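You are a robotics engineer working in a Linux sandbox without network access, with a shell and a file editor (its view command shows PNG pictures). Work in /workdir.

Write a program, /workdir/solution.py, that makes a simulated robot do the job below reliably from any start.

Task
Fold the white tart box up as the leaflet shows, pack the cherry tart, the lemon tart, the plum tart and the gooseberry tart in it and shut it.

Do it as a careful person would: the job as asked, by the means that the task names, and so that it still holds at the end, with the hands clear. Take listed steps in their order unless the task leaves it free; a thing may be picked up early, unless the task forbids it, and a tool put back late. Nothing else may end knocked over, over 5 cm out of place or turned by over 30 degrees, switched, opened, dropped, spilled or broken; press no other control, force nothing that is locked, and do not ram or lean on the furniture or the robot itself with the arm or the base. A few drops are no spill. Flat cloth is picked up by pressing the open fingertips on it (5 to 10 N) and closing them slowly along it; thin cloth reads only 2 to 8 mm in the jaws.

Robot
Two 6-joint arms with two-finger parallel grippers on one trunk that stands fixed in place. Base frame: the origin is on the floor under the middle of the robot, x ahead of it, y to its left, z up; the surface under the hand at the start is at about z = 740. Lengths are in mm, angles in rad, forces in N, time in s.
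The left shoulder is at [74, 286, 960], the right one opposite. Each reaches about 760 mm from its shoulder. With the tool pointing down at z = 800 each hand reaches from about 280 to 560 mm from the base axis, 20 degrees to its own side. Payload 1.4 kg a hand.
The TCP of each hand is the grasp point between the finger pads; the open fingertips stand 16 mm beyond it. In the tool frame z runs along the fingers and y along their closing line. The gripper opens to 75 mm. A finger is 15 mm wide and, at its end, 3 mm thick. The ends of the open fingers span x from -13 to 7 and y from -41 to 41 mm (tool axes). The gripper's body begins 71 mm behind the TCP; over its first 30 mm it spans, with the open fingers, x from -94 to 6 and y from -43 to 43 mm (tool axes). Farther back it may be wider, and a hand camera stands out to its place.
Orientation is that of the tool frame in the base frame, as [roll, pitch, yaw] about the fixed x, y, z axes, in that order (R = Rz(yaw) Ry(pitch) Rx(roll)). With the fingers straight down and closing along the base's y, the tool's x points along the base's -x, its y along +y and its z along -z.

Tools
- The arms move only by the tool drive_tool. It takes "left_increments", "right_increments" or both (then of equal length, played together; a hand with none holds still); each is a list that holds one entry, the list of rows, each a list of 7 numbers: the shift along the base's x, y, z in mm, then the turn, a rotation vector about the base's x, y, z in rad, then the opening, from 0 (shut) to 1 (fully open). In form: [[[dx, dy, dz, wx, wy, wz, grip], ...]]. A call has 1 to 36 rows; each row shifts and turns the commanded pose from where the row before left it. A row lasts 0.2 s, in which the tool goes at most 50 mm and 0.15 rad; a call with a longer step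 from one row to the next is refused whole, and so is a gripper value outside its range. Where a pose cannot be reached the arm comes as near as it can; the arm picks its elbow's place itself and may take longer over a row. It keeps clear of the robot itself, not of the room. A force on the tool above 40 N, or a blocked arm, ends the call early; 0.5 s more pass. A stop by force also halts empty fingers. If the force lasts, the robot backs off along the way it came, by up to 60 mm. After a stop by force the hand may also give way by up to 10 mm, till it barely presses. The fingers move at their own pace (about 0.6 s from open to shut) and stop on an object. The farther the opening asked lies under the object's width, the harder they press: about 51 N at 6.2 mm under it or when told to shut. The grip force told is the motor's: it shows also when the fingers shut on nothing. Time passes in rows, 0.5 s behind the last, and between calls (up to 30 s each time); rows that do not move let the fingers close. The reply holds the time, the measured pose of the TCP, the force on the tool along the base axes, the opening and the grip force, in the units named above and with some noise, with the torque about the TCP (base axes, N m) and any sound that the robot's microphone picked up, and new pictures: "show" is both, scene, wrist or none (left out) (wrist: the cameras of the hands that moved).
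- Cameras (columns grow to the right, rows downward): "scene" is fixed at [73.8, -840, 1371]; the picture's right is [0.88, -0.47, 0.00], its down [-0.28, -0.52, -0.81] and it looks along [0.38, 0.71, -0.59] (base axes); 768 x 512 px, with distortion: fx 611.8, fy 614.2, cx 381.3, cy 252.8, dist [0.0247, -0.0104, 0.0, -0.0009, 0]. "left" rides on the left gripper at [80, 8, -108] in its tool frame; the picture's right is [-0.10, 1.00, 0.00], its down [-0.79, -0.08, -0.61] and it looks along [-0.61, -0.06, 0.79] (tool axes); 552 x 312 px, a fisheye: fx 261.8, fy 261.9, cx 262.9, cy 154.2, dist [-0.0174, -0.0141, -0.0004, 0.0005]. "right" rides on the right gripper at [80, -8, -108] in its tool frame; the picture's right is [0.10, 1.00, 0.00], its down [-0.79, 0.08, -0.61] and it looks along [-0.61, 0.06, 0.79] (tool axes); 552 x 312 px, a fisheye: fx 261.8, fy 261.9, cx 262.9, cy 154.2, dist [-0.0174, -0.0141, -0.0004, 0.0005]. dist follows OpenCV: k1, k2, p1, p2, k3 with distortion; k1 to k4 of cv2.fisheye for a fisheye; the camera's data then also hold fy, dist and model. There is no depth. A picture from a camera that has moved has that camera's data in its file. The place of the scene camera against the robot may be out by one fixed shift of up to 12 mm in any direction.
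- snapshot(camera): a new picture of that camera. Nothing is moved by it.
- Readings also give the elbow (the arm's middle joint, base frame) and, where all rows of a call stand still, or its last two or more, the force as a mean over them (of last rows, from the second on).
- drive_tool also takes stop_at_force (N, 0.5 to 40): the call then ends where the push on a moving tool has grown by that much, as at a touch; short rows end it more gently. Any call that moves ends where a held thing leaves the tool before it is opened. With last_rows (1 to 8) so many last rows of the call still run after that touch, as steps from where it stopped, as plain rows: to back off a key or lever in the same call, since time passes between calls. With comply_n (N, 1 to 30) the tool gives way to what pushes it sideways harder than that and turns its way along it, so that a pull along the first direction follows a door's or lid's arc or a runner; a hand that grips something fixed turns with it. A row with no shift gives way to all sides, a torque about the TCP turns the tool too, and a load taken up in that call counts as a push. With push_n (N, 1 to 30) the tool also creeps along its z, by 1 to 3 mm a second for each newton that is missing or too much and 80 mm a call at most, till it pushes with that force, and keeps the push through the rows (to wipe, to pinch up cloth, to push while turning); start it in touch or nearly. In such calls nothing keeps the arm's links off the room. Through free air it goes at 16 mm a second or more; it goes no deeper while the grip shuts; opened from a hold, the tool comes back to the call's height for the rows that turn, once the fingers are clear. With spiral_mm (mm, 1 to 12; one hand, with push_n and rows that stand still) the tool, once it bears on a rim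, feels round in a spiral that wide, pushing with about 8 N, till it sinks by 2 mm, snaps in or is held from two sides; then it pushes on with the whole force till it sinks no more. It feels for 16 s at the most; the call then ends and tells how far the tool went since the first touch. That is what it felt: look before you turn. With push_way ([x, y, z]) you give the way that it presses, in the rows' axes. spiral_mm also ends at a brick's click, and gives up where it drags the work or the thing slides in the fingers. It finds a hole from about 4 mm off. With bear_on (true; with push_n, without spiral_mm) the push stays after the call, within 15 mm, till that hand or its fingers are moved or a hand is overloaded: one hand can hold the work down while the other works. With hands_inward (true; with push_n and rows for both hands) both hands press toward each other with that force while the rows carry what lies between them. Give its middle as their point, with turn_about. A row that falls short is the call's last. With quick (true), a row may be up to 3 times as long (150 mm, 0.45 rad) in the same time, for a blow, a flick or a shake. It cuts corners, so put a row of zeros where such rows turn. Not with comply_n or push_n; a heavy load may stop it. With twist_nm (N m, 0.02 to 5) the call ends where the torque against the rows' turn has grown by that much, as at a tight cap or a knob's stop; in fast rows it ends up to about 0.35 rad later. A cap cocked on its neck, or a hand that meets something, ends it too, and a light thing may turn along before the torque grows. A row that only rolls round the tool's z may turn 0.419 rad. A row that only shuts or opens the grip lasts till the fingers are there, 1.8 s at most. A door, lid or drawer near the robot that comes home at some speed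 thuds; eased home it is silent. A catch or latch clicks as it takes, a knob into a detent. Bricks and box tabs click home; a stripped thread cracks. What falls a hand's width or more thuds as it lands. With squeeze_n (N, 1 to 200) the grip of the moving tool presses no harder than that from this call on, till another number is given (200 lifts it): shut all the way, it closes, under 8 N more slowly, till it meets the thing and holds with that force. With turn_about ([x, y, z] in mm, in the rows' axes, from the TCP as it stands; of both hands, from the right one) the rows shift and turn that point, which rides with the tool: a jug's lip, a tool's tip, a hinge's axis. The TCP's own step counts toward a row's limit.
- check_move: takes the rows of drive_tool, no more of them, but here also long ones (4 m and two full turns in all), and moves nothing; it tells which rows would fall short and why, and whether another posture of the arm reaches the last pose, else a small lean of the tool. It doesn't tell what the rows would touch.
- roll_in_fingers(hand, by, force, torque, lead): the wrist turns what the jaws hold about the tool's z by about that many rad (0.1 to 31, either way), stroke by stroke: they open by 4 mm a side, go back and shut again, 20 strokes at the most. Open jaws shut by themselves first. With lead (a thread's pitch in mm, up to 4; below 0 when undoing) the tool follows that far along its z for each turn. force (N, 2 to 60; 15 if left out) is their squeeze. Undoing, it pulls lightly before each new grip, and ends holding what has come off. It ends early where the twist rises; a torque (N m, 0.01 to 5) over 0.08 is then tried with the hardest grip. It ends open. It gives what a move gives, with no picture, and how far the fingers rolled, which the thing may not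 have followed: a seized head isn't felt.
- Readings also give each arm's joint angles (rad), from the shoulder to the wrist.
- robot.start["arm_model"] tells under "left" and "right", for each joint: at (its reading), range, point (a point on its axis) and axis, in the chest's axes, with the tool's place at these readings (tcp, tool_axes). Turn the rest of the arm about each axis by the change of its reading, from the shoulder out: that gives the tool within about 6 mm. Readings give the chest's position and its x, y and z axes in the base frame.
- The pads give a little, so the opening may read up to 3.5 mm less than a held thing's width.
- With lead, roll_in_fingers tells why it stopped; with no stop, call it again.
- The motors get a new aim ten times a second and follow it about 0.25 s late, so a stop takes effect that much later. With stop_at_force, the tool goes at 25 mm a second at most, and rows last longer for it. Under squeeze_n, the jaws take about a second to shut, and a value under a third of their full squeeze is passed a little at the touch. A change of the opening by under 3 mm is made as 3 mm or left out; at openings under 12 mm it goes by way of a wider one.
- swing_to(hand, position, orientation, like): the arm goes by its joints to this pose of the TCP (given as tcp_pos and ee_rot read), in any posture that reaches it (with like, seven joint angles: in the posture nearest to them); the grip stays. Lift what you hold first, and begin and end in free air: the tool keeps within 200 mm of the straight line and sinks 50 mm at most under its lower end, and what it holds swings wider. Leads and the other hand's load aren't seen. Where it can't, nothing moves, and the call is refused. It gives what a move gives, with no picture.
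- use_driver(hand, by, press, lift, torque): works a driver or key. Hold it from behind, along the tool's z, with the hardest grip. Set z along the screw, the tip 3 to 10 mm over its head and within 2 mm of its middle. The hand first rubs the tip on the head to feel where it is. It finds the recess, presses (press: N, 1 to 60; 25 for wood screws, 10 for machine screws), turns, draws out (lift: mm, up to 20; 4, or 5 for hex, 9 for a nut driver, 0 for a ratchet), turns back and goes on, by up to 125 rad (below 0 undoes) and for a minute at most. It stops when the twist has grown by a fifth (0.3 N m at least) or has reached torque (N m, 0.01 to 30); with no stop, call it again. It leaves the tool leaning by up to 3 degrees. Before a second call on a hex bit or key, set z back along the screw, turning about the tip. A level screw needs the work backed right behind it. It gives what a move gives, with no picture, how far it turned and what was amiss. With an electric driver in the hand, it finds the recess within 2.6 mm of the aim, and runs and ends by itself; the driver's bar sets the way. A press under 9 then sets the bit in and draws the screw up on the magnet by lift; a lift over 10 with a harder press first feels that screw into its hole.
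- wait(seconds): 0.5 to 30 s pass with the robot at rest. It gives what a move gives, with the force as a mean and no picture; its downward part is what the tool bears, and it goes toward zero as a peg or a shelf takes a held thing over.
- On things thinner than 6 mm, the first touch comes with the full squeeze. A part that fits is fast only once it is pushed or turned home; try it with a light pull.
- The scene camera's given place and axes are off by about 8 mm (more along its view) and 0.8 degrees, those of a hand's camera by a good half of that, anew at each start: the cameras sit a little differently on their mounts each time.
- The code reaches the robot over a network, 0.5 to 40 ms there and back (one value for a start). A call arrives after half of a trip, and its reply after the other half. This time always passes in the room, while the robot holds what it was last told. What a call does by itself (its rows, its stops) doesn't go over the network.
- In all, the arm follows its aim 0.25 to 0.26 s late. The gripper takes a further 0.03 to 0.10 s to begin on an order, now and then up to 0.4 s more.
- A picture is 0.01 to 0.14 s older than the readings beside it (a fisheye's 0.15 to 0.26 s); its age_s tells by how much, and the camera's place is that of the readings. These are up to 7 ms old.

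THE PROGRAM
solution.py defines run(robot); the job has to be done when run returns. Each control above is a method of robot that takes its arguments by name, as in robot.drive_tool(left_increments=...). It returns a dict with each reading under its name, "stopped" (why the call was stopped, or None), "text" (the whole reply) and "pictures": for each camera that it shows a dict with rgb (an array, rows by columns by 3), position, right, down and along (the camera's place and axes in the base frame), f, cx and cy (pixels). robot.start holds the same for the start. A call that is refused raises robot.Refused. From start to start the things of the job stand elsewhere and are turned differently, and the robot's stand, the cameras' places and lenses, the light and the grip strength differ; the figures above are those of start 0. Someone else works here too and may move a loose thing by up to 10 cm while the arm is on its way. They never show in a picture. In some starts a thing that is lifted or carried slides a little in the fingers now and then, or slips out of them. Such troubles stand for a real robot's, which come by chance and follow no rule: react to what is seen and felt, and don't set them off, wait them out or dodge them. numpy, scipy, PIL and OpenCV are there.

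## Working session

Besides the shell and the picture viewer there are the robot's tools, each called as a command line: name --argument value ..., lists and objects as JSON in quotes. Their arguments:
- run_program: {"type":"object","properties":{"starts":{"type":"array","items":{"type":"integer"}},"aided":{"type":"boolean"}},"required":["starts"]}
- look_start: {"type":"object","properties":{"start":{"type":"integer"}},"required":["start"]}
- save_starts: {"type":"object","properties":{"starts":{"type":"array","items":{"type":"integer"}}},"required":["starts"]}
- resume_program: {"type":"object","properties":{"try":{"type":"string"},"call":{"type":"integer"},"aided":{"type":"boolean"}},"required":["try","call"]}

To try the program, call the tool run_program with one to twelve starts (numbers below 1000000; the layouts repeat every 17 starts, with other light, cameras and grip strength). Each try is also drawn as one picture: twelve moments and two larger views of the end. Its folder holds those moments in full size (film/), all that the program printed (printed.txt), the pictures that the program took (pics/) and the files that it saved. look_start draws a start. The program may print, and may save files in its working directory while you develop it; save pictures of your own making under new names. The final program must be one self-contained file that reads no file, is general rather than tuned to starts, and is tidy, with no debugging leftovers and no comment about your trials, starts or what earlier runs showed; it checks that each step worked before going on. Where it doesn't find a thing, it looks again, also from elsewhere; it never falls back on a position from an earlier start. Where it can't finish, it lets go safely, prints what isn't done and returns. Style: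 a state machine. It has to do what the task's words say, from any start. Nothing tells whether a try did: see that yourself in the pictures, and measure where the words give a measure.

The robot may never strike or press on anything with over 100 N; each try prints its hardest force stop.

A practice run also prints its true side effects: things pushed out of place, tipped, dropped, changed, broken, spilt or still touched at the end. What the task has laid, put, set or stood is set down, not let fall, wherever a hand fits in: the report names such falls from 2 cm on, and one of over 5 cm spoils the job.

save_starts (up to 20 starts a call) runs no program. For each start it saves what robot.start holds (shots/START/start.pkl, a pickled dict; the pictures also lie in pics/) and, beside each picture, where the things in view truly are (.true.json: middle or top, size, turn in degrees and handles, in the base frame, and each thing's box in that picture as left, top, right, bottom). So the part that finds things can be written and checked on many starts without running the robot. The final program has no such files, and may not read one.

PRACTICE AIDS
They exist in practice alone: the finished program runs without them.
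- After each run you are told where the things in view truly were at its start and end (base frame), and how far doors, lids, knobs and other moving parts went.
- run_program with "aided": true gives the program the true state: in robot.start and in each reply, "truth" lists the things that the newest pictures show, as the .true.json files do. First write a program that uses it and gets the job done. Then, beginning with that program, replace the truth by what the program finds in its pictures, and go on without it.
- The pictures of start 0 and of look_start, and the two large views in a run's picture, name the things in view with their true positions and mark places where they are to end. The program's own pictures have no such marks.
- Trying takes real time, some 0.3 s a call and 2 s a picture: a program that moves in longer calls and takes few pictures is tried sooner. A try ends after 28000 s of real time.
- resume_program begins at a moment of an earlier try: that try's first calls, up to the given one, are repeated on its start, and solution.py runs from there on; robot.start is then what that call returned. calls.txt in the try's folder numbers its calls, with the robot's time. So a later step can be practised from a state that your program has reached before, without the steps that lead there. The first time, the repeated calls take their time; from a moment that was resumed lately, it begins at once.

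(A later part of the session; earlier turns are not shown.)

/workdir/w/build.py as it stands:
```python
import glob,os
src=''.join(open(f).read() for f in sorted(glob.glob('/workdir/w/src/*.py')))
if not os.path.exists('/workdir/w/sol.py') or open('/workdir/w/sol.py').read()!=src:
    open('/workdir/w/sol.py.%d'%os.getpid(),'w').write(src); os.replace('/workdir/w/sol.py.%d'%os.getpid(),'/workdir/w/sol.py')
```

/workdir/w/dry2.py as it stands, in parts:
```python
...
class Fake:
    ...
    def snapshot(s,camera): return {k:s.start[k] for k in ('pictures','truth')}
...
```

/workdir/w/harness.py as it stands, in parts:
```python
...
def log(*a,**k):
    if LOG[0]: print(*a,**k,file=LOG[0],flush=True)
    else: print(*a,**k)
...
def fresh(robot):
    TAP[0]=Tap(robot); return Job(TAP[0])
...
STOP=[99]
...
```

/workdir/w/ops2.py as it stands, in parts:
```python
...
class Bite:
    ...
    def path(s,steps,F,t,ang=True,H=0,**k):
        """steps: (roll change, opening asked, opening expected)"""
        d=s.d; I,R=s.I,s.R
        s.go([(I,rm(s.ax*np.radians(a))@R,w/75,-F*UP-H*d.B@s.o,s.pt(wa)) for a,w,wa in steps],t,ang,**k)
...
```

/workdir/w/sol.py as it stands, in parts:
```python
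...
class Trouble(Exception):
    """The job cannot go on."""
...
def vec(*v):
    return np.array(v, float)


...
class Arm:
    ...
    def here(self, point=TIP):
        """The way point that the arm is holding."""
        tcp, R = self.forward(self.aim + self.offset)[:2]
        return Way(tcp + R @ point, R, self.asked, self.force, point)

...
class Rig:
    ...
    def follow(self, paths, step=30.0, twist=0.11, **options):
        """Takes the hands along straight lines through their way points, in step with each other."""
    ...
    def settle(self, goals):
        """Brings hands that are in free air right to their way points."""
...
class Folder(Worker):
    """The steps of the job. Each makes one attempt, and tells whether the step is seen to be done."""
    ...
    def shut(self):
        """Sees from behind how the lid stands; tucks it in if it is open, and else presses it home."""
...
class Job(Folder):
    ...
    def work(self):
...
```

```bash
cd /workdir/w; export OMP_NUM_THREADS=1 OPENBLAS_NUM_THREADS=1; python x56.py 103 111 112 119 120 2>&1 > /tmp/holds.txt; grep -B2 -E "\[0 w4[012]\.[0-6]|\[0 w40|\[0 w41" /tmp/holds.txt | cut -c1-190; echo; python x63.py 103 111 112 119 | cut -c1-200
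```

```text
103s103 97 l che  [0 w46.6 g2.2 dz-11 t0]
103s103 344 r plu  [0 w46.3 g2.1 dz-10 t0]
103s103 633 l lem  [0 w41.2 g4.8 dz-12 t0] [1 w41.2 g5.2 dz-13 t1] [2 w41.2 g4.7 dz-12 t0] [3 w41.2 g5.4 dz-12 t0] [5 w41.2 g4.6 dz-12 t0] [6 w41.2 g5.5 dz-11 t0] [7 w41.2 g5.2 dz-13 t0] [8 
--
103s104 769 r plu  [0 w43.4 g4.7 dz-6 t180] [1 w43.4 g4.8 dz-6 t179] [2 w43.4 g5.3 dz-2 t180] [3 w43.4 g4.9 dz-2 t180] [5 w43.4 g4.8 dz-2 t179] [6 w43.4 g5.3 dz-2 t179] [7 w43.4 g4.5 dz-2 t1
103s104 801 r plu  [0 w44.2 g3.9 dz-6 t180] [1 w44.2 g4.1 dz-7 t179] [2 w44.2 g4.0 dz-6 t179] [3 w44.2 g4.3 dz-6 t179] [5 w44.2 g4.1 dz-6 t179] [6 w44.2 g3.9 dz-6 t179] [7 w44.2 g4.2 dz-6 t1
103s104 828 r plu  [0 w41.2 g15.9 dz-14 t179] [1 w41.2 g5.8 dz-13 t178] [2 w41.2 g5.0 dz5 t92] [3 w41.2 g5.8 dz5 t92] [4 w41.2 g5.3 dz5 t91] [5 w41.2 g5.8 dz5 t91] [6 w41.2 g6.0 dz6 t91] [7 
--
119s213 815 r plu  [0 w46.4 g3.1 dz-14 t0] [2 w46.4 g2.4 dz-27 t6] [3 w46.4 g3.1 dz-17 t2]
119s213 889 l che  [0 w47.5 g2.5 dz-8 t0]
119s214 686 r goo  [0 w40.8 g6.1 dz-9 t0] [1 w40.8 g6.1 dz-10 t1] [2 w44.0 g0.1 dz-48 t0]
119s214 732 r goo  [0 w42.4 g4.5 dz-9 t0] [1 w42.4 g4.6 dz-10 t0] [2 w42.4 g5.1 dz-9 t0] [3 w42.4 g4.9 dz-9 t0] [5 w42.4 g4.8 dz-9 t0] [6 w42.4 g4.8 dz-9 t0] [7 w42.4 g5.0 dz-9 t0] [8 w42.4 
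--
119s221 924 r plu  [0 w47.3 g2.7 dz-13 t0]
119s221 962 l che  [0 w46.4 g2.8 dz-10 t0] [2 w46.4 g2.5 dz-15 t1]
120s212 119 l lem  [0 w41.5 g4.1 dz-12 t0] [1 w45.2 g1.0 dz-14 t1] [3 w45.2 g0.7 dz-10 t0]

103s103 749 l che  [0 w45.4 g13.5 dz-9 t0] [1 w42.4 g4.7 dz-10 t0]
103s104 590 l che  [0 w43.2 g5.5 dz-9 t0] [6 w43.2 g6.4 dz-10 t1] [8 w43.2 g6.5 dz-11 t1]
103s104 660 r plu  [0 w47.6 g2.3 dz-9 t0] [2 w29.2 g0.0 dz-110 t180 STOP] [3 w0.8 g0.0 dz-109 t180] [4 w0.0 g4.9 dz-109 t180]
103s104 828 r plu  [0 w41.2 g15.9 dz-14 t179]
103s105 919 l che  [0 w44.2 g8.3 dz-12 t0]
103s108 761 r plu  [0 w47.6 g2.5 dz-10 t0] [2 w35.1 g0.0 dz-74 t0 STOP] [3 w10.9 g0.0 dz-74 t0] [4 w0.0 g9.1 dz-74 t0] [5 w0.0 g9.4 dz-74 t0] [6 w0.0 g9.0 dz-74 t0] [7 w0.0 g8.9 dz-74 t0]
103s109 129 r plu  [0 w45.4 g14.1 dz-8 t0] [1 w42.6 g5.6 dz-9 t1] [7 w42.6 g6.6 dz-9 t1] [8 w42.6 g6.6 dz-9 t1] [9 w42.6 g6.4 dz-9 t1] [10 w42.6 g6.4 dz-9 t1] [11 w42.6 g6.4 dz-9 t1] [14 w42.6 g6.8 dz
103s110 603 l lem  [0 w43.5 g5.0 dz-19 t0] [2 w34.2 g0.2 dz-46 t0 STOP] [3 w11.0 g0.0 dz-46 t0] [4 w0.0 g26.5 dz-46 t0] [5 w0.0 g26.7 dz-46 t0] [6 w0.0 g26.4 dz-46 t0] [7 w0.0 g26.8 dz-46 t0]
103s110 744 r plu  [0 w46.2 g2.5 dz-10 t0] [2 w43.0 g4.9 dz-28 t3] [15 w43.0 g6.4 dz-14 t0]
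103s112 909 l che  [0 w46.4 g2.9 dz-14 t0] [2 w45.2 g4.0 dz-19 t1]
103s113 733 r plu  [0 w51.3 g2.4 dz-5 t0] [8 w39.9 g0.0 dz-70 t0 STOP] [9 w16.0 g0.0 dz-70 t0] [10 w0.0 g39.2 dz-70 t0] [11 w0.0 g39.2 dz-70 t0] [12 w0.0 g39.4 dz-70 t0] [13 w0.0 g39.5 dz-70 t0]
111s108 789 r goo  [0 w43.3 g5.8 dz-15 t0] [7 w43.3 g6.5 dz-14 t1]
111s115 664 r plu  [0 w47.6 g1.6 dz-11 t0] [1 w45.6 g2.3 dz-14 t0]
111s117 666 r goo  [0 w46.4 g2.0 dz-11 t0] [2 w41.3 g6.4 dz-16 t5] [11 w41.3 g6.4 dz-15 t0]
112s120 698 l che  [0 w43.8 g4.6 dz-13 t0] [2 w17.7 g0.0 dz-112 t0 STOP] [3 w0.0 g39.0 dz-112 t0] [4 w0.0 g39.1 dz-112 t0] [5 w0.0 g39.5 dz-112 t0] [6 w0.0 g39.5 dz-112 t0] [7 w0.0 g39.4 dz-111 t0]
112s123 713 l lem  [0 w47.5 g2.5 dz-10 t0] [2 w20.1 g0.1 dz-38 t0 STOP] [3 w0.0 g7.5 dz-38 t0] [4 w0.0 g7.0 dz-38 t0] [5 w0.0 g7.6 dz-38 t0] [6 w0.0 g7.3 dz-38 t0] [7 w0.0 g7.4 dz-38 t0]
112s126 761 l che  [0 w46.5 g3.1 dz-6 t0] [2 w34.2 g0.0 dz-35 t0 STOP] [3 w11.4 g0.1 dz-35 t0] [4 w0.0 g3.4 dz-35 t0]
112s126 796 l che  [0 w47.6 g2.2 dz-6 t0] [2 w38.0 g6.2 dz-19 t1] [3 w38.0 g6.7 dz-19 t1] [5 w38.0 g6.8 dz-20 t1] [6 w38.0 g7.5 dz-20 t1] [7 w38.0 g6.4 dz-20 t1] [8 w38.0 g6.8 dz-20 t1] [9 w38.0 g6.7 
119s211 777 l che  [0 w43.7 g6.7 dz-7 t0]
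119s212 140 r goo  [0 w42.8 g4.8 dz-9 t0] [1 w42.8 g4.7 dz-9 t1 STOP]
119s214 686 r goo  [0 w40.8 g6.1 dz-9 t0 STOP] [2 w44.0 g0.1 dz-48 t0]
119s214 732 r goo  [0 w42.4 g4.5 dz-9 t0 STOP]
119s214 762 r goo  [0 w43.5 g3.7 dz-10 t1 STOP]
119s214 835 r plu  [0 w42.9 g5.4 dz-11 t0 STOP]
119s215 717 r goo  [0 w47.6 g2.0 dz-10 t0] [10 w43.9 g7.4 dz-25 t1] [15 w43.2 g1.3 dz-6 t0 STOP]
119s220 628 r goo  [0 w47.2 g2.0 dz-10 t0] [1 w42.9 g5.3 dz-21 t0] [2 w42.9 g5.7 dz-20 t0 STOP]
```

```bash
cd /workdir/w; export OMP_NUM_THREADS=1 OPENBLAS_NUM_THREADS=1; grep "^120" /tmp/holds.txt | cut -c1-210 | head -50; grep -n "TART_GAP\|TART_SQUEEZE" src_old11/*.py
```

```text
120s212 119 l lem  [0 w41.5 g4.1 dz-12 t0] [1 w45.2 g1.0 dz-14 t1] [3 w45.2 g0.7 dz-10 t0]
120s212 179 r goo  [0 w44.2 g3.9 dz-7 t0] [1 w44.2 g4.1 dz-8 t1] [2 w44.2 g4.2 dz-8 t1] [3 w44.2 g3.7 dz-8 t1] [5 w44.2 g3.7 dz-8 t1] [6 w44.2 g4.2 dz-8 t1] [7 w44.2 g4.2 dz-8 t1] [8 w44.2 g4.0 dz-7 t1] [9 w44.
120s212 677 r goo  [0 w46.2 g2.5 dz-10 t0]
120s212 714 l lem  [0 w45.2 g0.9 dz-12 t0] [2 w45.2 g1.7 dz-17 t1]
120s212 750 r plu  [0 w44.9 g2.8 dz-9 t0]
120s212 782 l che  [0 w43.9 g3.3 dz-8 t0] [1 w44.2 g4.0 dz-8 t0] [2 w44.2 g4.0 dz-12 t2] [6 w44.2 g4.2 dz-11 t1] [7 w44.2 g3.8 dz-11 t1] [10 w44.2 g3.9 dz-12 t2]
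120s213 102 r plu  [0 w47.5 g2.2 dz-10 t0]
120s213 654 r goo  [0 w47.5 g2.6 dz-6 t0] [2 w45.6 g3.3 dz-9 t44] [16 w45.6 g4.3 dz-9 t42]
120s213 712 l lem  [0 w46.7 g3.2 dz-10 t0]
120s213 750 r goo  [0 w47.1 g2.5 dz-11 t0]
120s213 788 r plu  [0 w47.5 g2.6 dz-11 t0] [2 w47.5 g2.7 dz-30 t5] [3 w47.5 g2.2 dz-13 t1]
120s213 825 l che  [0 w46.4 g3.0 dz-10 t0] [9 w46.4 g2.4 dz-14 t1]
120s215 606 l lem  [0 w47.3 g2.6 dz-7 t1]
120s215 644 r plu  [0 w46.2 g3.0 dz-11 t0]
120s215 682 l che  [0 w46.2 g3.7 dz-11 t0]
120s215 718 r goo  [0 w43.9 g4.2 dz-9 t0] [1 w43.9 g5.0 dz-9 t1] [2 w43.9 g5.3 dz-7 t2] [3 w43.9 g4.7 dz-8 t1] [4 w43.9 g5.2 dz-8 t1] [6 w43.9 g4.8 dz-8 t1] [7 w43.9 g4.9 dz-7 t1] [8 w43.9 g5.4 dz-7 t1] [9 w43.
120s216 63 r plu  [0 w43.1 g6.2 dz-9 t0] [1 w45.9 g15.5 dz-24 t31] [8 w46.2 g4.1 dz-22 t0] [10 w45.9 g3.9 dz-16 t0] [12 w45.9 g3.5 dz-10 t0]
120s216 92 r goo  [0 w46.8 g2.9 dz-10 t0]
120s216 738 l lem  [0 w45.3 g3.4 dz-15 t0] [1 w45.3 g3.9 dz-15 t1] [3 w45.3 g3.8 dz-16 t2] [6 w45.3 g3.8 dz-16 t0] [7 w45.3 g3.8 dz-16 t1] [8 w45.3 g4.1 dz-17 t0] [10 w45.3 g4.1 dz-16 t0] [11 w45.3 g3.8 dz-16 t
120s216 776 r plu  [0 w46.2 g3.7 dz-8 t0] [7 w46.2 g3.8 dz-10 t1] [10 w46.2 g3.8 dz-8 t0] [11 w46.2 g3.9 dz-8 t1] [14 w46.2 g3.9 dz-8 t1]
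120s216 817 r goo  [0 w47.7 g1.8 dz-9 t0]
120s216 851 l che  [0 w47.7 g2.5 dz-12 t0] [2 w47.7 g2.2 dz-16 t0]
120s222 98 l che  [0 w47.6 g1.8 dz-10 t0]
120s222 643 l lem  [0 w47.6 g1.9 dz-17 t0]
120s222 678 r goo  [0 w46.1 g2.8 dz-9 t0]
120s222 726 l che  [0 w46.6 g2.9 dz-9 t0]
120s222 764 r plu  [0 w46.6 g2.5 dz-10 t0]
120s223 127 r goo  [0 w44.0 g4.0 dz-12 t0] [1 w44.0 g5.0 dz-12 t0] [2 w44.0 g4.9 dz-13 t1] [3 w44.0 g5.0 dz-13 t1] [5 w44.0 g4.2 dz-12 t1] [6 w44.0 g4.8 dz-12 t1] [7 w44.0 g5.3 dz-11 t1] [8 w44.0 g4.6 dz-11 t1]
120s223 156 r plu  [0 w46.5 g2.6 dz-12 t0]
120s223 714 l che  [0 w44.0 g3.7 dz-12 t0] [1 w44.0 g3.9 dz-11 t0] [2 w44.0 g3.8 dz-14 t1] [3 w44.0 g3.9 dz-13 t1] [5 w44.0 g4.0 dz-13 t0] [6 w44.0 g4.0 dz-13 t0] [7 w44.0 g3.9 dz-13 t1] [8 w44.0 g4.0 dz-14 t1]
120s223 749 l lem  [0 w45.2 g3.1 dz-11 t0]
120s223 785 r plu  [0 w46.0 g3.0 dz-10 t0] [2 w45.2 g0.0 dz-104 t0]
120s223 816 r goo  [0 w46.0 g2.4 dz-14 t0]
120s224 98 r goo  [0 w46.4 g2.2 dz-7 t0]
120s224 666 r goo  [0 w45.2 g3.3 dz-8 t0]
120s224 713 l lem  [0 w45.6 g0.2 dz-9 t0]
120s224 755 r plu  [0 w44.2 g3.8 dz-12 t0] [1 w44.2 g4.2 dz-12 t0] [2 w44.2 g4.6 dz-12 t5] [3 w44.2 g3.7 dz-13 t1] [6 w44.2 g4.3 dz-13 t1] [8 w44.2 g3.9 dz-13 t1] [9 w44.2 g3.9 dz-13 t1] [10 w44.2 g4.2 dz-13 t1
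120s224 789 l che  [0 w44.2 g3.6 dz-14 t0] [3 w44.2 g3.8 dz-17 t2] [7 w44.2 g4.3 dz-17 t1] [9 w44.2 g3.9 dz-17 t1] [11 w44.2 g4.0 dz-17 t0] [12 w44.2 g3.7 dz-16 t0]
120s225 65 r goo  [0 w48.0 g2.0 dz-10 t0]
120s225 94 r plu  [0 w47.7 g2.3 dz-10 t0]
120s225 781 l lem  [0 w47.7 g2.3 dz1 t0]
120s225 811 l lem  [0 w47.4 g2.4 dz-6 t0] [2 w47.4 g2.6 dz-11 t1]
120s225 843 r plu  [0 w47.7 g2.0 dz-12 t0]
120s225 876 l che  [0 w47.7 g1.8 dz-14 t0] [2 w46.2 g0.1 dz-40 t0]
120s225 913 r goo  [0 w46.8 g3.2 dz-10 t0] [8 w46.8 g3.8 dz-12 t1]
120s225 950 l che  [0 w47.7 g1.8 dz-9 t0] [8 w47.7 g2.6 dz-13 t1]
120s226 118 r plu  [0 w46.1 g10.2 dz-8 t0]
120s226 702 r goo  [0 w44.0 g3.1 dz-3 t0] [6 w44.0 g3.9 dz-4 t1] [12 w44.0 g3.9 dz-4 t1] [13 w44.0 g3.8 dz-5 t2] [14 w44.0 g3.8 dz-4 t1]
120s226 738 l lem  [0 w45.7 g0.9 dz-12 t0]
120s226 773 l che  [0 w43.9 g3.3 dz-10 t0] [1 w44.0 g3.9 dz-10 t1] [5 w44.0 g4.1 dz-11 t1] [6 w44.0 g3.7 dz-10 t1] [8 w44.0 g3.7 dz-10 t1] [9 w43.9 g4.0 dz-10 t0]
src_old11/a_arm.py:77:OPEN, TART_GAP, AJAR = 75.0, 45.3, 30.0
src_old11/a_arm.py:215:        self.aim, self.force, self.asked = aim, way.force, TART_GAP if self.holding else way.opening
src_old11/e_job.py:15:CARD_SQUEEZE, TART_SQUEEZE = 28, 3
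src_old11/e_job.py:114:        self.follow({h: [g, g] for h, g in goals.items()}, squeeze_n=TART_SQUEEZE if laden else 200)
src_old11/f_steps.py:369:            self.follow({hand: [arm.here()._replace(opening=TART_GAP)] * 12}, squeeze_n=TART_SQUEEZE)
```

```bash
cd /workdir/w; cat devrun.py; cat harness.py | cut -c1-220; grep -n "class Grasp" -A42 src/d_plan.py
```

```text
import sys; sys.path.insert(0,'/workdir/w')
from harness import *
def run(robot):
    j=fresh(robot); j.work(); finish(j)
import sys,os,pickle,time,copy,glob,traceback
sys.path.insert(0,'/workdir/w'); exec(open('/workdir/w/build.py').read())
import sol
from sol import *
np.set_printoptions(suppress=True,precision=1,linewidth=220)
SH={'right side':'near side','left side':'far side','right front ear':'near front ear','left front ear':'far front ear','right back ear':'near back ear','left back ear':'far back ear','front wall':'front','wall top':'rim
AB={n:''.join(w[0] for w in n.split()).upper() if ' ' in n else n[:2] for n in PANELS}
LOG=[None]
def log(*a,**k):
    if LOG[0]: print(*a,**k,file=LOG[0],flush=True)
    else: print(*a,**k)
class Tap:
    mute=()
    def __init__(s,robot,n=0):
        s.robot=robot; s.start=robot.start; s.Refused=robot.Refused; s.n=n; s.T={}; s.fresh=set(); s.fake=type(robot).__name__=='Fake'; s.t=0
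        s.f=open('tap.pkl','wb'); s.note('start',{},robot.start)
        if not s.fake: LOG[0]=open('log.txt','w')
    def note(s,name,k,r):
        if r.get('truth'): s.fresh=set()
        for t in r.get('truth') or []:
            n=t['name'].replace('white tart box','').strip() or 'box'; n=SH.get(n,n); s.T[n]=t; s.fresh.add(n)
        pickle.dump((s.n,name,k,{a:b for a,b in r.items() if a!='pictures'}),s.f); s.f.flush(); s.r=r; s.t=r.get('t',s.t)
        ex=[l for l in r.get('text','').split('\n') if l and not l.startswith(('t:','left_','right_','chest','head pan','left joints','right joints','pictures','stops so far','stopped in'))]
        if name=='drive_tool' and (ex or r.get('stopped')): log('    #%d >>'%s.n,r.get('stopped') or '',' | '.join(ex)[:200])
    def __getattr__(s,name):
        f=getattr(s.robot,name)
        def call(**k):
            s.n+=1; r=f(**k); s.note(name,k,r); return r
        return call
    def true(s,box=None,tol=0):
        b=s.T.get('box'); o=''
        if b:
            y=(b['yaw'])%360-180; c=np.array(b['centre'][:2])-turn(Z,y)[:2,1]*1.8
            o='(%.0f %.0f y%d%s)'%(*c,y,' tilt%d'%b['tilt'] if b['tilt'] else '')
        if box is not None: o+=' d(%+.0f %+.0f %+.1f)'%(*(box.origin[:2]-c),box.yaw-y) if b else ' est(%.0f %.0f %.1f)'%(*box.origin[:2],box.yaw)
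        last=s.__dict__.setdefault('shown',{})
        for n in list(PANELS)[1:]:
            t=s.T[n]['now'] if n in s.fresh else None; e=box[n] if box is not None else t or 0
            if abs(e-last.get(n,(0,0))[0])>3 or t is not None and (abs(t-last.get(n,(0,0))[1])>3 or abs(t-e)>5) or tol<0 and abs(e)>2:
                o+=' %s=%s'%(AB[n],'?' if t is None else '%.0f'%t)+('/%.0f'%e if box is not None else '')+('!' if t is not None and abs(t-e)>7 else ''); last[n]=e,e if t is None else t
        return o
    def peek(s,box=None,tag=''):
        s.snapshot(camera='scene'); log('    #%d %s'%(s.n,tag),s.true(box))
def save(job,tap):
    if tap.fake: return
    job.robot=None; pickle.dump(job,open('ck_%d.pkl'%tap.n,'wb')); job.robot=tap
def ck(run,n): return pickle.load(open(glob.glob('/workdir/runs/%s*/ck_%d.pkl'%(run,n))[0],'rb'))
def load(run,n,robot):
    job=ck(run,n); job.robot=Tap(robot,n); job.box.tap=None; job.__dict__.setdefault('dropped',{}); job.__dict__.setdefault('shifts',Counter()); job.table.__dict__.setdefault('upturned',set()); job.table.__dict__.setdefa
    if job.robot.fake: robot.adopt(job)
    TAP[0]=job.robot; return job
def fresh(robot):
    TAP[0]=Tap(robot); return Job(TAP[0])
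TAP=[None]
def calls(run):
    f=open(glob.glob('/workdir/runs/%s*/tap.pkl'%run)[0] if not os.path.exists('/workdir/runs/%s/tap.pkl'%run) else '/workdir/runs/%s/tap.pkl'%run,'rb')
    while True:
        try: yield pickle.load(f)
        except EOFError: return
def wrap(cls,name):
    def deco(f):
        old=getattr(cls,name); setattr(cls,name,lambda s,*a,**k:f(old,s,*a,**k))
    return deco
@wrap(Rig,'view')
def _(old,j,hand):
    v=old(j,hand); t=j.robot
    if not t.fake: pickle.dump((t.n,hand,j.box,t.r['pictures'][hand],dict(t.T),set(t.fresh)),open('look_%d.pkl'%t.n,'wb'))
    return v
SHARES=[]
@wrap(Tracker,'trial')
def _(old,b,*a):
    r=old(b,*a); SHARES.append(r[:2]); return r
@wrap(Tracker,'see_carton')
def _(old,b,hand,view,*a):
    SHARES.clear(); r=old(b,hand,view,*a)
    if TAP[0]: log('    #%d %s %s%s'%(TAP[0].n,hand[0],'q' if r else 'FAIL','/'.join('%.2f'%x[0] for x in (SHARES if len(SHARES)<8 else [max(SHARES,key=lambda x:x[1]),SHARES[0],SHARES[1]]))),TAP[0].true(b))
    return r
@wrap(Worker,'accept')
def _(old,j,options,enough):
    seen=[]
    def spy():
        for g in options: g=list(g); seen.extend(g); yield g
    try: r=old(j,spy(),enough)
    except Upset: log('    NO PLAN'); raise
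    fmt=lambda p:'%s%s'%(getattr(p,'name',''),tuple(round(x) if isinstance(x,float) else x for x in p.variant))
    log('    room %.0f'%max(x[0] for x in seen),*[fmt(p).replace("'","").replace(', ',',') for p in (r if isinstance(r,tuple) else [r])]); return r
def tarts(j):
    T=j.robot.T; o=''
    for n,f in j.table.feet().items():
        t=T.get(n+' tart'); o+=' %s%s'%(n[0].upper() if n in j.table.packed else n[0]+'~'*(n in j.table.upturned),'(%.0f %.0f)'%tuple(f[:2]))
        if t and n+' tart' in j.robot.fresh:
            o+='d(%+.0f %+.0f)'%tuple(f[:2]-t['centre'][:2])+(' tilt%d'%t['tilt'] if t['tilt'] else '')
            if j.in_carton(f) and 'box' in T: o+='in(%.0f %.0f z%.0f)'%tuple((vec(*t['centre'])-T['box']['centre'])@turn(Z,T['box']['yaw']-180)+(0,1.8,0))
    return o
for nm in ('find_tarts','spot_tart','count_packed'):
    @wrap(Worker,nm)
    def _(old,j,*a,nm=nm,**k):
        try: return old(j,*a,**k)
        finally: log('    #%d %s'%(j.robot.n,nm),tarts(j))
@wrap(Folder,'grip_point')
def _(old,j,hand,view):
    r=old(j,hand,view); log('    grip',r,'w%.1f'%j.arms[hand].opening); return r
@wrap(Worker,'carry')
def _(old,j,hand,goal):
    f=j.follow; seen=[]
    j.follow=lambda p,**k:(seen.append(p),f(p,**k))[1]
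    try: r=old(j,hand,goal)
    finally: del j.follow
    log('    carry',*(['(%.0f %.0f %.0f)'%tuple((w.at-j.box.origin)@j.box.R) for w in seen[0][hand][1:-1]] if seen else ['NO ROUTE'])); return r
STOP=[99]
@wrap(Job,'advance')
def _(old,j):
    if j.stage>=STOP[0]: raise Trouble('dev stop')
    save(j,j.robot); log('#%d t%.0f %s'%(j.robot.n,j.robot.t,j.next_state()[0]))
    if j.stage==1 and not j.tries['raise a side']: log('    goal',j.goal,'edge',j.table.edge,'%.2f'%j.table.slant,'in way',j.in_the_way(j.goal))
    old(j)
@wrap(Worker,'withdraw')
def _(old,j):
    e=sys.exc_info()
    if e[0]: log('    UPSET in',' < '.join(f.name for f in traceback.extract_tb(e[2])[::-1][:4]))
    old(j)
def finish(j):
    t=j.robot; save(j,t)
    if not t.fake:
        j.park('right'); j.go({'left':j.lookout('left',*j.box.at(0,70,0)[:2],-30,5)}); t.snapshot(camera='left'); log('END #%d t%.0f'%(t.n,t.t),t.true(j.box,-1)); j.park('left')
def start_no(): return int(os.getcwd().split('start')[-1])
def angles(t,cams=('left',),tag=''):
    for c in cams: t.snapshot(camera=c)
    log('    #%d %s'%(t.n,tag),' '.join('%s=%.0f'%(AB[n],t.T[n]['now']) for n in ('front','rim','inner','near side','far side','near front ear','far front ear') if n in t.fresh))
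455:class Grasp:
456-    """The jaws stand on both sides of a tart's rim, to take it or to set it down.
457-
458-    A hand that points back at the robot comes and goes along its fingers, which keeps it off the robot's stand.
459-    """
460-    touched = ()
461-
462-    def __init__(self, foot, name, hand, yaw, pitch, opening, grip=GRIP):
463-        self.foot, self.tart, self.hand, self.variant = foot, name, hand, (name, hand, yaw, pitch, opening)
464-        R = ori(yaw, pitch)
465-        rise = Z if pitch > -20 else R[:, 2] / R[2, 2]
466-        way = lambda up, back=0: Way(foot + TART_HEIGHT * Z + up * rise - back * R[:, 2], R, opening, point=grip)
467-        boxed = opening < OPEN
468-        self.hover, self.near, self.down = way(50 + 20 * boxed, 50), way(36 + 37 * boxed), way(0)
469-
470-    def ways(self):
471-        return [self.hover, self.near, blend(self.near, self.down, 0.7), self.down]
472-
473-
474-class Flip(Grasp):
475-    """A tart that lies face down is turned onto its edge, from where it tips onto its base under the hand."""
476-
477-    def __init__(self, foot, name, hand, yaw, pitch, opening):
478-        super().__init__(foot, name, hand, yaw, pitch, opening, PAD + 6.5 * Z @ ori(yaw, pitch))
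479-        way = lambda pitch, up: Way(foot + up * Z, ori(yaw, pitch), 66, point=PAD)
480-        self.tip, self.on_edge, self.leave = [way(pitch, 42), way(5, 42), way(54, 42)], way(54, 26), way(54, 80)
481-        self.landing = foot - 42 * turn(Z, yaw) @ X
482-
483-    def ways(self):
484-        return super().ways() + self.tip + [self.on_edge, self.leave]
485-
486-
487-class Route:
488-    """A hand that holds a tart goes straight from corner to corner."""
489-    touched = ()
490-
491-    def __init__(self, hand, corners):
492-        self.hand, self.corners = hand, corners
493-        self.legs = [(a, b, between(a, b, 20, 0.15)) for a, b in itertools.pairwise(corners)]
494-        self.length = sum(count for _, _, count in self.legs)
495-
496-    def line(self):
497-        return np.vstack([np.linspace(a.at, b.at, count + 1) for a, b, count in self.legs])
```

```bash
cd /workdir/w; cat > g1.py <<'E'
import sys; sys.path.insert(0,'/workdir/w')
from harness import *
def clasp(j,arm):
    h=arm.name; down=arm.here(); up=down._replace(at=down.at+25*Z)
    def st(): 
        T=[t for t in j.robot.r.get('truth') or [] if t['name'].endswith(' tart')]
        t=min(T,key=lambda t:np.linalg.norm(vec(*t['centre'])-arm.tcp)) if T else None
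        return 'w%.1f g%.1f dz%s'%(arm.opening,arm.grip,t and '%.0f'%(t['centre'][2]-arm.tcp[2]))
    for i,ask in enumerate([45.5]*12+[44.5,45.5,43.5,45.5,42.5,45.5,41.5,45.5,40.5,45.5]):
        o=''
        if i%2 and i<12: j.follow({h:[down._replace(opening=53)]*3},squeeze_n=200)
        j.follow({h:[down._replace(opening=ask)]*4},squeeze_n=200); o+=st()
        j.follow({h:[up._replace(opening=ask)]},step=12); o+=' | '+st()
        j.settle({h:down._replace(opening=ask)}); o+=' | '+st()
        j.follow({h:[down._replace(opening=64 if i%3 else 75)]*4})
        log('TEST',i,ask,o)
    raise Trouble('test end')
Folder.clasp=clasp
def run(robot):
    j=fresh(robot); j.work()
E
cp g1.py ../solution.py
```

```text
(no output)
```

run_program --starts '[233,230]' --aided true

```text
start 233: the program ran to its end; ended at 255 s after 222 calls; force stops 0; side effects: gk tart2 broken; picture: runs/122_start233/film.png
truly, at the start (base frame, mm): white tart box middle [521.0, 157.0, 741.0], turned -160.0 degrees; cherry tart middle [339.0, 308.0, 750.0], turned -178.0 degrees; white tart box inside top [521.0, 156.0, 743.0], turned -160.0 degrees; lemon tart middle [546.0, 456.0, 750.0], turned 28.0 degrees; plum tart middle [461.0, -209.0, 750.0], turned -110.0 degrees; gooseberry tart middle [603.0, -246.0, 750.0], turned -129.0 degrees; white tart box right front ear middle [381.0, 225.0, 741.0], turned to -0.0 degrees (shut 90.0, open 0.0); white tart box right side middle [420.0, 120.0, 741.0], turned to -0.0 degrees (shut 90.0, open 0.0); white tart box wall top middle [472.0, 290.0, 741.0], turned to -0.0 degrees (shut 90.0, open 0.0); white tart box front wall middle [482.0, 263.0, 741.0], turned to -0.0 degrees (shut 90.0, open 0.0); white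 tart box inner wall middle [462.0, 316.0, 741.0], turned to -0.0 degrees (shut 90.0, open 0.0); white tart box right back ear middle [459.0, 15.0, 741.0], turned to 0.0 degrees (shut 90.0, open 0.0); white tart box left front ear middle [582.0, 300.0, 741.0], turned to -0.0 degrees (shut 90.0, open 0.0); white tart box back wall middle [560.0, 52.0, 741.0], turned to -0.0 degrees (shut 90.0, open 0.0); white tart box left side middle [621.0, 195.0, 741.0], turned to -0.0 degrees (shut 90.0, open 0.0); white tart box left back ear middle [660.0, 90.0, 741.0], turned to 0.0 degrees (shut 90.0, open 0.0)
truly, at the end (base frame, mm): white tart box middle [521.0, 157.0, 741.0], turned -160.0 degrees; cherry tart middle [339.0, 308.0, 750.0], turned -178.0 degrees; white tart box inside top [521.0, 156.0, 743.0], turned -160.0 degrees; lemon tart middle [546.0, 456.0, 750.0], turned 28.0 degrees; plum tart middle [461.0, -209.0, 747.0], turned -112.0 degrees; gooseberry tart middle [603.0, -246.0, 750.0], turned -129.0 degrees; white tart box inner wall middle [462.0, 316.0, 741.0], turned to -0.0 degrees (shut 90.0, open 0.0); white tart box right front ear middle [381.0, 225.0, 741.0], turned to -0.0 degrees (shut 90.0, open 0.0); white tart box wall top middle [472.0, 290.0, 741.0], turned to -0.0 degrees (shut 90.0, open 0.0); white tart box front wall middle [482.0, 263.0, 741.0], turned to -0.0 degrees (shut 90.0, open 0.0); white tart box right side middle [420.0, 120.0, 741.0], turned to -0.0 degrees (shut 90.0, open 0.0); white tart box left front ear middle [582.0, 300.0, 741.0], turned to -0.0 degrees (shut 90.0, open 0.0); white tart box right lid wing middle [507.0, -85.0, 741.0], turned to 0.0 degrees (shut 90.0, open 0.0)
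truly, parts that move: white tart box right front ear turns from 90 (shut) to 0 (open) degrees: -0 at the start, -0 to -0 on the way, -0 at the end; white tart box right side turns from 90 (shut) to 0 (open) degrees: -0 at the start, -0 to -0 on the way, -0 at the end; white tart box wall top turns from 90 (shut) to 0 (open) degrees: -0 at the start, -0 to -0 on the way, -0 at the end; white tart box front wall turns from 90 (shut) to 0 (open) degrees: -0 at the start, -0 to -0 on the way, -0 at the end; white tart box inner wall turns from 90 (shut) to 0 (open) degrees: -0 at the start, -0 to -0 on the way, -0 at the end; white tart box right back ear turns from 90 (shut) to 0 (open) degrees: 0 at the start, 0 to 0 on the way, 0 at the end; white tart box left front ear turns from 90 (shut) to 0 (open) degrees: -0 at the start, -0 to -0 on the way, -0 at the end; white tart box back wall turns from 90 (shut) to 0 (open) degrees: -0 at the start, -0 to -0 on the way, -0 at the end
Stopped: test end. Not done: raise a side, raise the far side, raise the near side, fold in the far back ear, fold in the far front ear, fold in the near back ear, fold in the near front ear, crease the inner wall, raise the front wall, lock the front wall, fold the far wing, fold the near wing, fold the flap, crease the back wall, raise the lid, pack the tarts, shut the lid.

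start 230: the program ran to its end; ended at 326 s after 242 calls; force stops 2, the hardest at 40 N; side effects: gk tart2 broken; picture: runs/122_start230/film.png
truly, at the start (base frame, mm): white tart box middle [417.0, 9.0, 741.0], turned -163.0 degrees; cherry tart middle [307.0, 273.0, 750.0], turned 173.0 degrees; white tart box inside top [418.0, 8.0, 743.0], turned -163.0 degrees; lemon tart middle [459.0, 341.0, 750.0], turned -108.0 degrees; plum tart middle [340.0, -315.0, 750.0], turned 61.0 degrees; gooseberry tart middle [498.0, -465.0, 750.0], turned 66.0 degrees; white tart box right back ear middle [349.0, -129.0, 741.0], turned to 0.0 degrees (shut 90.0, open 0.0); white tart box right lid wing middle [391.0, -232.0, 741.0], turned to 0.0 degrees (shut 90.0, open 0.0); white tart box back wall middle [451.0, -98.0, 741.0], turned to -0.0 degrees (shut 90.0, open 0.0); white tart box right front ear middle [282.0, 85.0, 741.0], turned to -0.0 degrees (shut 90.0, open 0.0); white tart box lid middle [483.0, -200.0, 741.0], turned to 0.0 degrees (shut 90.0, open 0.0); white tart box wall top middle [375.0, 144.0, 741.0], turned to -0.0 degrees (shut 90.0, open 0.0); white tart box front wall middle [384.0, 116.0, 741.0], turned to -0.0 degrees (shut 90.0, open 0.0); white tart box inner wall middle [367.0, 171.0, 741.0], turned to -0.0 degrees (shut 90.0, open 0.0); white tart box right side middle [315.0, -23.0, 741.0], turned to -0.0 degrees (shut 90.0, open 0.0); white tart box lid flap middle [513.0, -298.0, 741.0], turned to 0.0 degrees (shut 90.0, open 0.0)
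truly, at the end (base frame, mm): white tart box middle [419.0, 10.0, 742.0], turned -163.0 degrees; cherry tart middle [307.0, 273.0, 750.0], turned 173.0 degrees; white tart box inside top [420.0, 8.0, 743.0], turned -163.0 degrees; lemon tart middle [459.0, 341.0, 750.0], turned -108.0 degrees; plum tart middle [350.0, -289.0, 741.0], turned 60.0 degrees; gooseberry tart middle [498.0, -465.0, 750.0], turned 66.0 degrees; white tart box right lid wing middle [392.0, -231.0, 742.0], turned to 0.0 degrees (shut 90.0, open 0.0); white tart box inner wall middle [369.0, 172.0, 742.0], turned to -0.0 degrees (shut 90.0, open 0.0); white tart box wall top middle [378.0, 145.0, 742.0], turned to -0.0 degrees (shut 90.0, open 0.0); white tart box lid flap middle [514.0, -298.0, 741.0], turned to 0.0 degrees (shut 90.0, open 0.0); white tart box right back ear middle [367.0, -123.0, 766.0], turned to 0.0 degrees (shut 90.0, open 0.0); white tart box right front ear middle [301.0, 91.0, 766.0], turned to 0.0 degrees (shut 90.0, open 0.0); white tart box front wall middle [386.0, 117.0, 742.0], turned to 0.0 degrees (shut 90.0, open 0.0); white tart box lid middle [484.0, -200.0, 741.0], turned to 0.0 degrees (shut 90.0, open 0.0); white tart box left front ear middle [488.0, 149.0, 742.0], turned to 0.0 degrees (shut 90.0, open 0.0); white tart box back wall middle [452.0, -97.0, 741.0], turned to -0.0 degrees (shut 90.0, open 0.0)
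truly, parts that move: white tart box right back ear turns from 90 (shut) to 0 (open) degrees: 0 at the start, 0 to 0 on the way, 0 at the end; white tart box right lid wing turns from 90 (shut) to 0 (open) degrees: 0 at the start, 0 to 0 on the way, 0 at the end; white tart box back wall turns from 90 (shut) to 0 (open) degrees: -0 at the start, -0 to 0.1 on the way, -0 at the end; white tart box right front ear turns from 90 (shut) to 0 (open) degrees: -0 at the start, -0 to -0 on the way, 0 at the end; white tart box lid turns from 90 (shut) to 0 (open) degrees: 0 at the start, 0 to 0 on the way, 0 at the end; white tart box wall top turns from 90 (shut) to 0 (open) degrees: -0 at the start, -0 to -0 on the way, -0 at the end; white tart box front wall turns from 90 (shut) to 0 (open) degrees: -0 at the start, -0 to -0 on the way, 0 at the end; white tart box inner wall turns from 90 (shut) to 0 (open) degrees: -0 at the start, -0 to -0 on the way, -0 at the end
Stopped: test end. Not done: raise the far side, raise the near side, fold in the far back ear, fold in the far front ear, fold in the near back ear, fold in the near front ear, crease the inner wall, raise the front wall, lock the front wall, fold the far wing, fold the near wing, fold the flap, crease the back wall, raise the lid, pack the tarts, shut the lid.
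```

```bash
cd /workdir/w; grep TEST ../runs/122_start233/log.txt; grep TEST ../runs/122_start230/log.txt
```

```text
TEST 0 45.5 w44.8 g3.4 dz-10 | w44.8 g3.6 dz-9 | w44.8 g3.6 dz-9
TEST 1 45.5 w55.4 g0.1 dz-8 | w44.5 g4.3 dz-9 | w44.5 g3.5 dz-9
TEST 2 45.5 w46.1 g2.2 dz-9 | w46.1 g3.0 dz-10 | w46.1 g2.6 dz-8
TEST 3 45.5 w44.5 g3.3 dz-8 | w44.5 g4.2 dz-9 | w44.5 g4.1 dz-9
TEST 4 45.5 w46.1 g2.5 dz-13 | w46.1 g2.4 dz-13 | w46.1 g2.7 dz-9
TEST 5 45.5 w45.4 g2.8 dz-11 | w45.4 g3.3 dz-12 | w45.4 g3.6 dz-9
TEST 6 45.5 w46.1 g3.0 dz-9 | w46.1 g2.4 dz-10 | w46.1 g2.6 dz-9
TEST 7 45.5 w44.5 g4.1 dz-10 | w44.5 g3.9 dz-10 | w44.5 g4.0 dz-10
TEST 8 45.5 w46.1 g2.4 dz-10 | w46.1 g2.7 dz-10 | w46.1 g2.6 dz-9
TEST 9 45.5 w44.5 g3.6 dz-11 | w44.5 g3.7 dz-12 | w44.8 g3.6 dz-10
TEST 10 45.5 w45.4 g0.3 dz-11 | w45.8 g2.4 dz-12 | w46.1 g3.7 dz-11
TEST 11 45.5 w45.4 g2.3 dz-6 | w45.4 g2.4 dz-7 | w45.4 g2.0 dz-6
TEST 12 44.5 w44.8 g2.1 dz-11 | w44.8 g1.9 dz-12 | w44.8 g3.0 dz-9
TEST 13 45.5 w44.2 g2.6 dz-9 | w44.2 g2.9 dz-10 | w44.2 g2.3 dz-9
TEST 14 43.5 w43.5 g3.5 dz-10 | w43.5 g2.8 dz-11 | w43.8 g3.7 dz-10
TEST 15 45.5 w43.8 g3.3 dz-9 | w43.8 g3.3 dz-8 | w43.8 g2.9 dz-9
TEST 16 42.5 w40.6 g7.4 dz-9 | w40.6 g6.6 dz-10 | w43.5 g0.1 dz-23
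TEST 17 45.5 w46.4 g4.7 dz-7 | w45.8 g1.9 dz-10 | w45.8 g1.7 dz-9
TEST 18 41.5 w42.2 g4.9 dz-10 | w42.2 g4.6 dz-11 | w42.2 g4.7 dz-10
TEST 19 45.5 w44.5 g2.4 dz-14 | w44.5 g2.9 dz-14 | w44.5 g2.5 dz-13
TEST 20 40.5 w41.3 g5.0 dz-13 | w41.3 g5.2 dz-14 | w41.3 g5.3 dz-13
TEST 21 45.5 w45.8 g2.2 dz-13 | w45.8 g1.9 dz-13 | w45.8 g2.0 dz-12
TEST 0 45.5 w43.5 g4.4 dz-12 | w44.3 g3.0 dz-12 | w44.3 g3.5 dz-11
TEST 1 45.5 w43.2 g4.5 dz-10 | w46.2 g0.0 dz-34 | w46.2 g0.1 dz-26
TEST 2 45.5 w45.6 g2.9 dz-10 | w45.6 g3.0 dz-10 | w45.6 g3.2 dz-10
TEST 3 45.5 w43.5 g4.4 dz-11 | w46.2 g0.1 dz-34 | w45.9 g0.1 dz-23
TEST 4 45.5 w45.6 g0.3 dz-22 | w45.6 g0.1 dz-27 | w45.4 g0.0 dz-25
TEST 5 45.5 w45.4 g0.1 dz-24 | w45.4 g0.0 dz-24 | w45.4 g0.2 dz-22
TEST 6 45.5 w45.9 g0.1 dz-22 | w45.9 g0.3 dz-24 | w45.9 g0.2 dz-23
TEST 7 45.5 w45.9 g0.2 dz-23 | w45.9 g1.2 dz-24 | w45.9 g1.1 dz-21
TEST 8 45.5 w45.9 g0.8 dz-21 | w45.9 g1.2 dz-24 | w45.9 g0.6 dz-21
TEST 9 45.5 w45.9 g0.6 dz-21 | w46.2 g1.5 dz-24 | w45.9 g1.0 dz-21
TEST 10 45.5 w45.9 g1.0 dz-21 | w45.9 g1.7 dz-24 | w45.9 g0.0 dz-21
TEST 11 45.5 w45.9 g0.7 dz-21 | w45.9 g1.6 dz-25 | w45.9 g0.8 dz-23
TEST 12 44.5 w44.8 g0.6 dz-22 | w44.8 g1.2 dz-23 | w44.8 g0.2 dz-21
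TEST 13 45.5 w45.4 g0.5 dz-21 | w45.6 g0.6 dz-23 | w45.4 g0.5 dz-22
TEST 14 43.5 w43.5 g0.6 dz-21 | w43.5 g1.0 dz-24 | w43.5 g0.0 dz-21
TEST 15 45.5 w45.4 g0.5 dz-22 | w45.6 g1.0 dz-23 | w45.4 g0.2 dz-21
TEST 16 42.5 w42.9 g0.4 dz-21 | w42.9 g0.9 dz-24 | w42.7 g0.1 dz-21
TEST 17 45.5 w45.6 g0.3 dz-22 | w45.9 g1.2 dz-23 | w45.6 g0.2 dz-22
TEST 18 41.5 w41.6 g1.0 dz-21 | w41.6 g0.9 dz-24 | w41.6 g0.6 dz-22
TEST 19 45.5 w45.4 g0.6 dz-23 | w45.6 g1.0 dz-25 | w45.4 g0.3 dz-22
TEST 20 40.5 w40.2 g0.8 dz-22 | w40.2 g1.6 dz-23 | w40.2 g0.8 dz-21
TEST 21 45.5 w45.9 g0.1 dz-22 | w46.2 g1.0 dz-24 | w45.9 g0.0 dz-24
```

```bash
cd /workdir/w; cat > g2.py <<'E'
import sys; sys.path.insert(0,'/workdir/w')
from harness import *
MODES=[(3,1),(1,1),(2,2),(2,1)]
def clasp(j,arm):
    h=arm.name; down0=arm.here(); j.robot.snapshot(camera='scene')
    def tart(): 
        T=[t for t in j.robot.r.get('truth') or [] if t['name'].endswith(' tart')]
        return min(T,key=lambda t:np.linalg.norm(vec(*t['centre'])-arm.tcp)) if T else None
    j.follow({h:[down0]}); t0=vec(*tart()['centre']); name=tart()['name']
    def st():
        t=j.robot.T[name]; return '%.1f/%.1f/%.0f'%(arm.opening,arm.grip,t['centre'][2]-arm.tcp[2])
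    down=down0
    for i in range(56):
        a,b=MODES[i%len(MODES)]; shut=down._replace(opening=0); up=shut._replace(at=shut.at+40*Z)
        for rows in (12,4,4,4,4):
            before=arm.opening; j.follow({h:[shut]*rows},squeeze_n=a)
            if before-arm.opening<0.5: break
        o=st()
        ok=j.follow({h:[up,up._replace(at=up.at+30*X),up._replace(at=up.at-30*X),up]},step=15,squeeze_n=b); o+=' | '+st()+' STOP'*(not ok)
        if arm.opening>36 and arm.grip>0.5:
            j.follow({h:[shut._replace(at=shut.at+6*Z),shut,shut]},step=8); o+=' | '+st()
            j.follow({h:[down._replace(opening=64)]*4},squeeze_n=200)
        else:
            j.follow({h:[up._replace(opening=75)]*4},squeeze_n=200); o+=' LOST'
        t=j.robot.T[name]; log('TEST',i,a,b,o)
        if t['tilt']>5 or t['centre'][2]<746: break
        new=down0._replace(at=down0.at+(vec(*t['centre'])-t0)*(1,1,0),opening=64)
        if np.linalg.norm(new.at-down.at)>4 or 'LOST' in o: down=new; j.follow({h:[down._replace(at=down.at+35*Z,opening=75)]}); j.settle({h:down})
    raise Trouble('test end')
Folder.clasp=clasp
def run(robot):
    j=fresh(robot); j.work()
E
cp g2.py ../solution.py
```

```text
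(no output)
```

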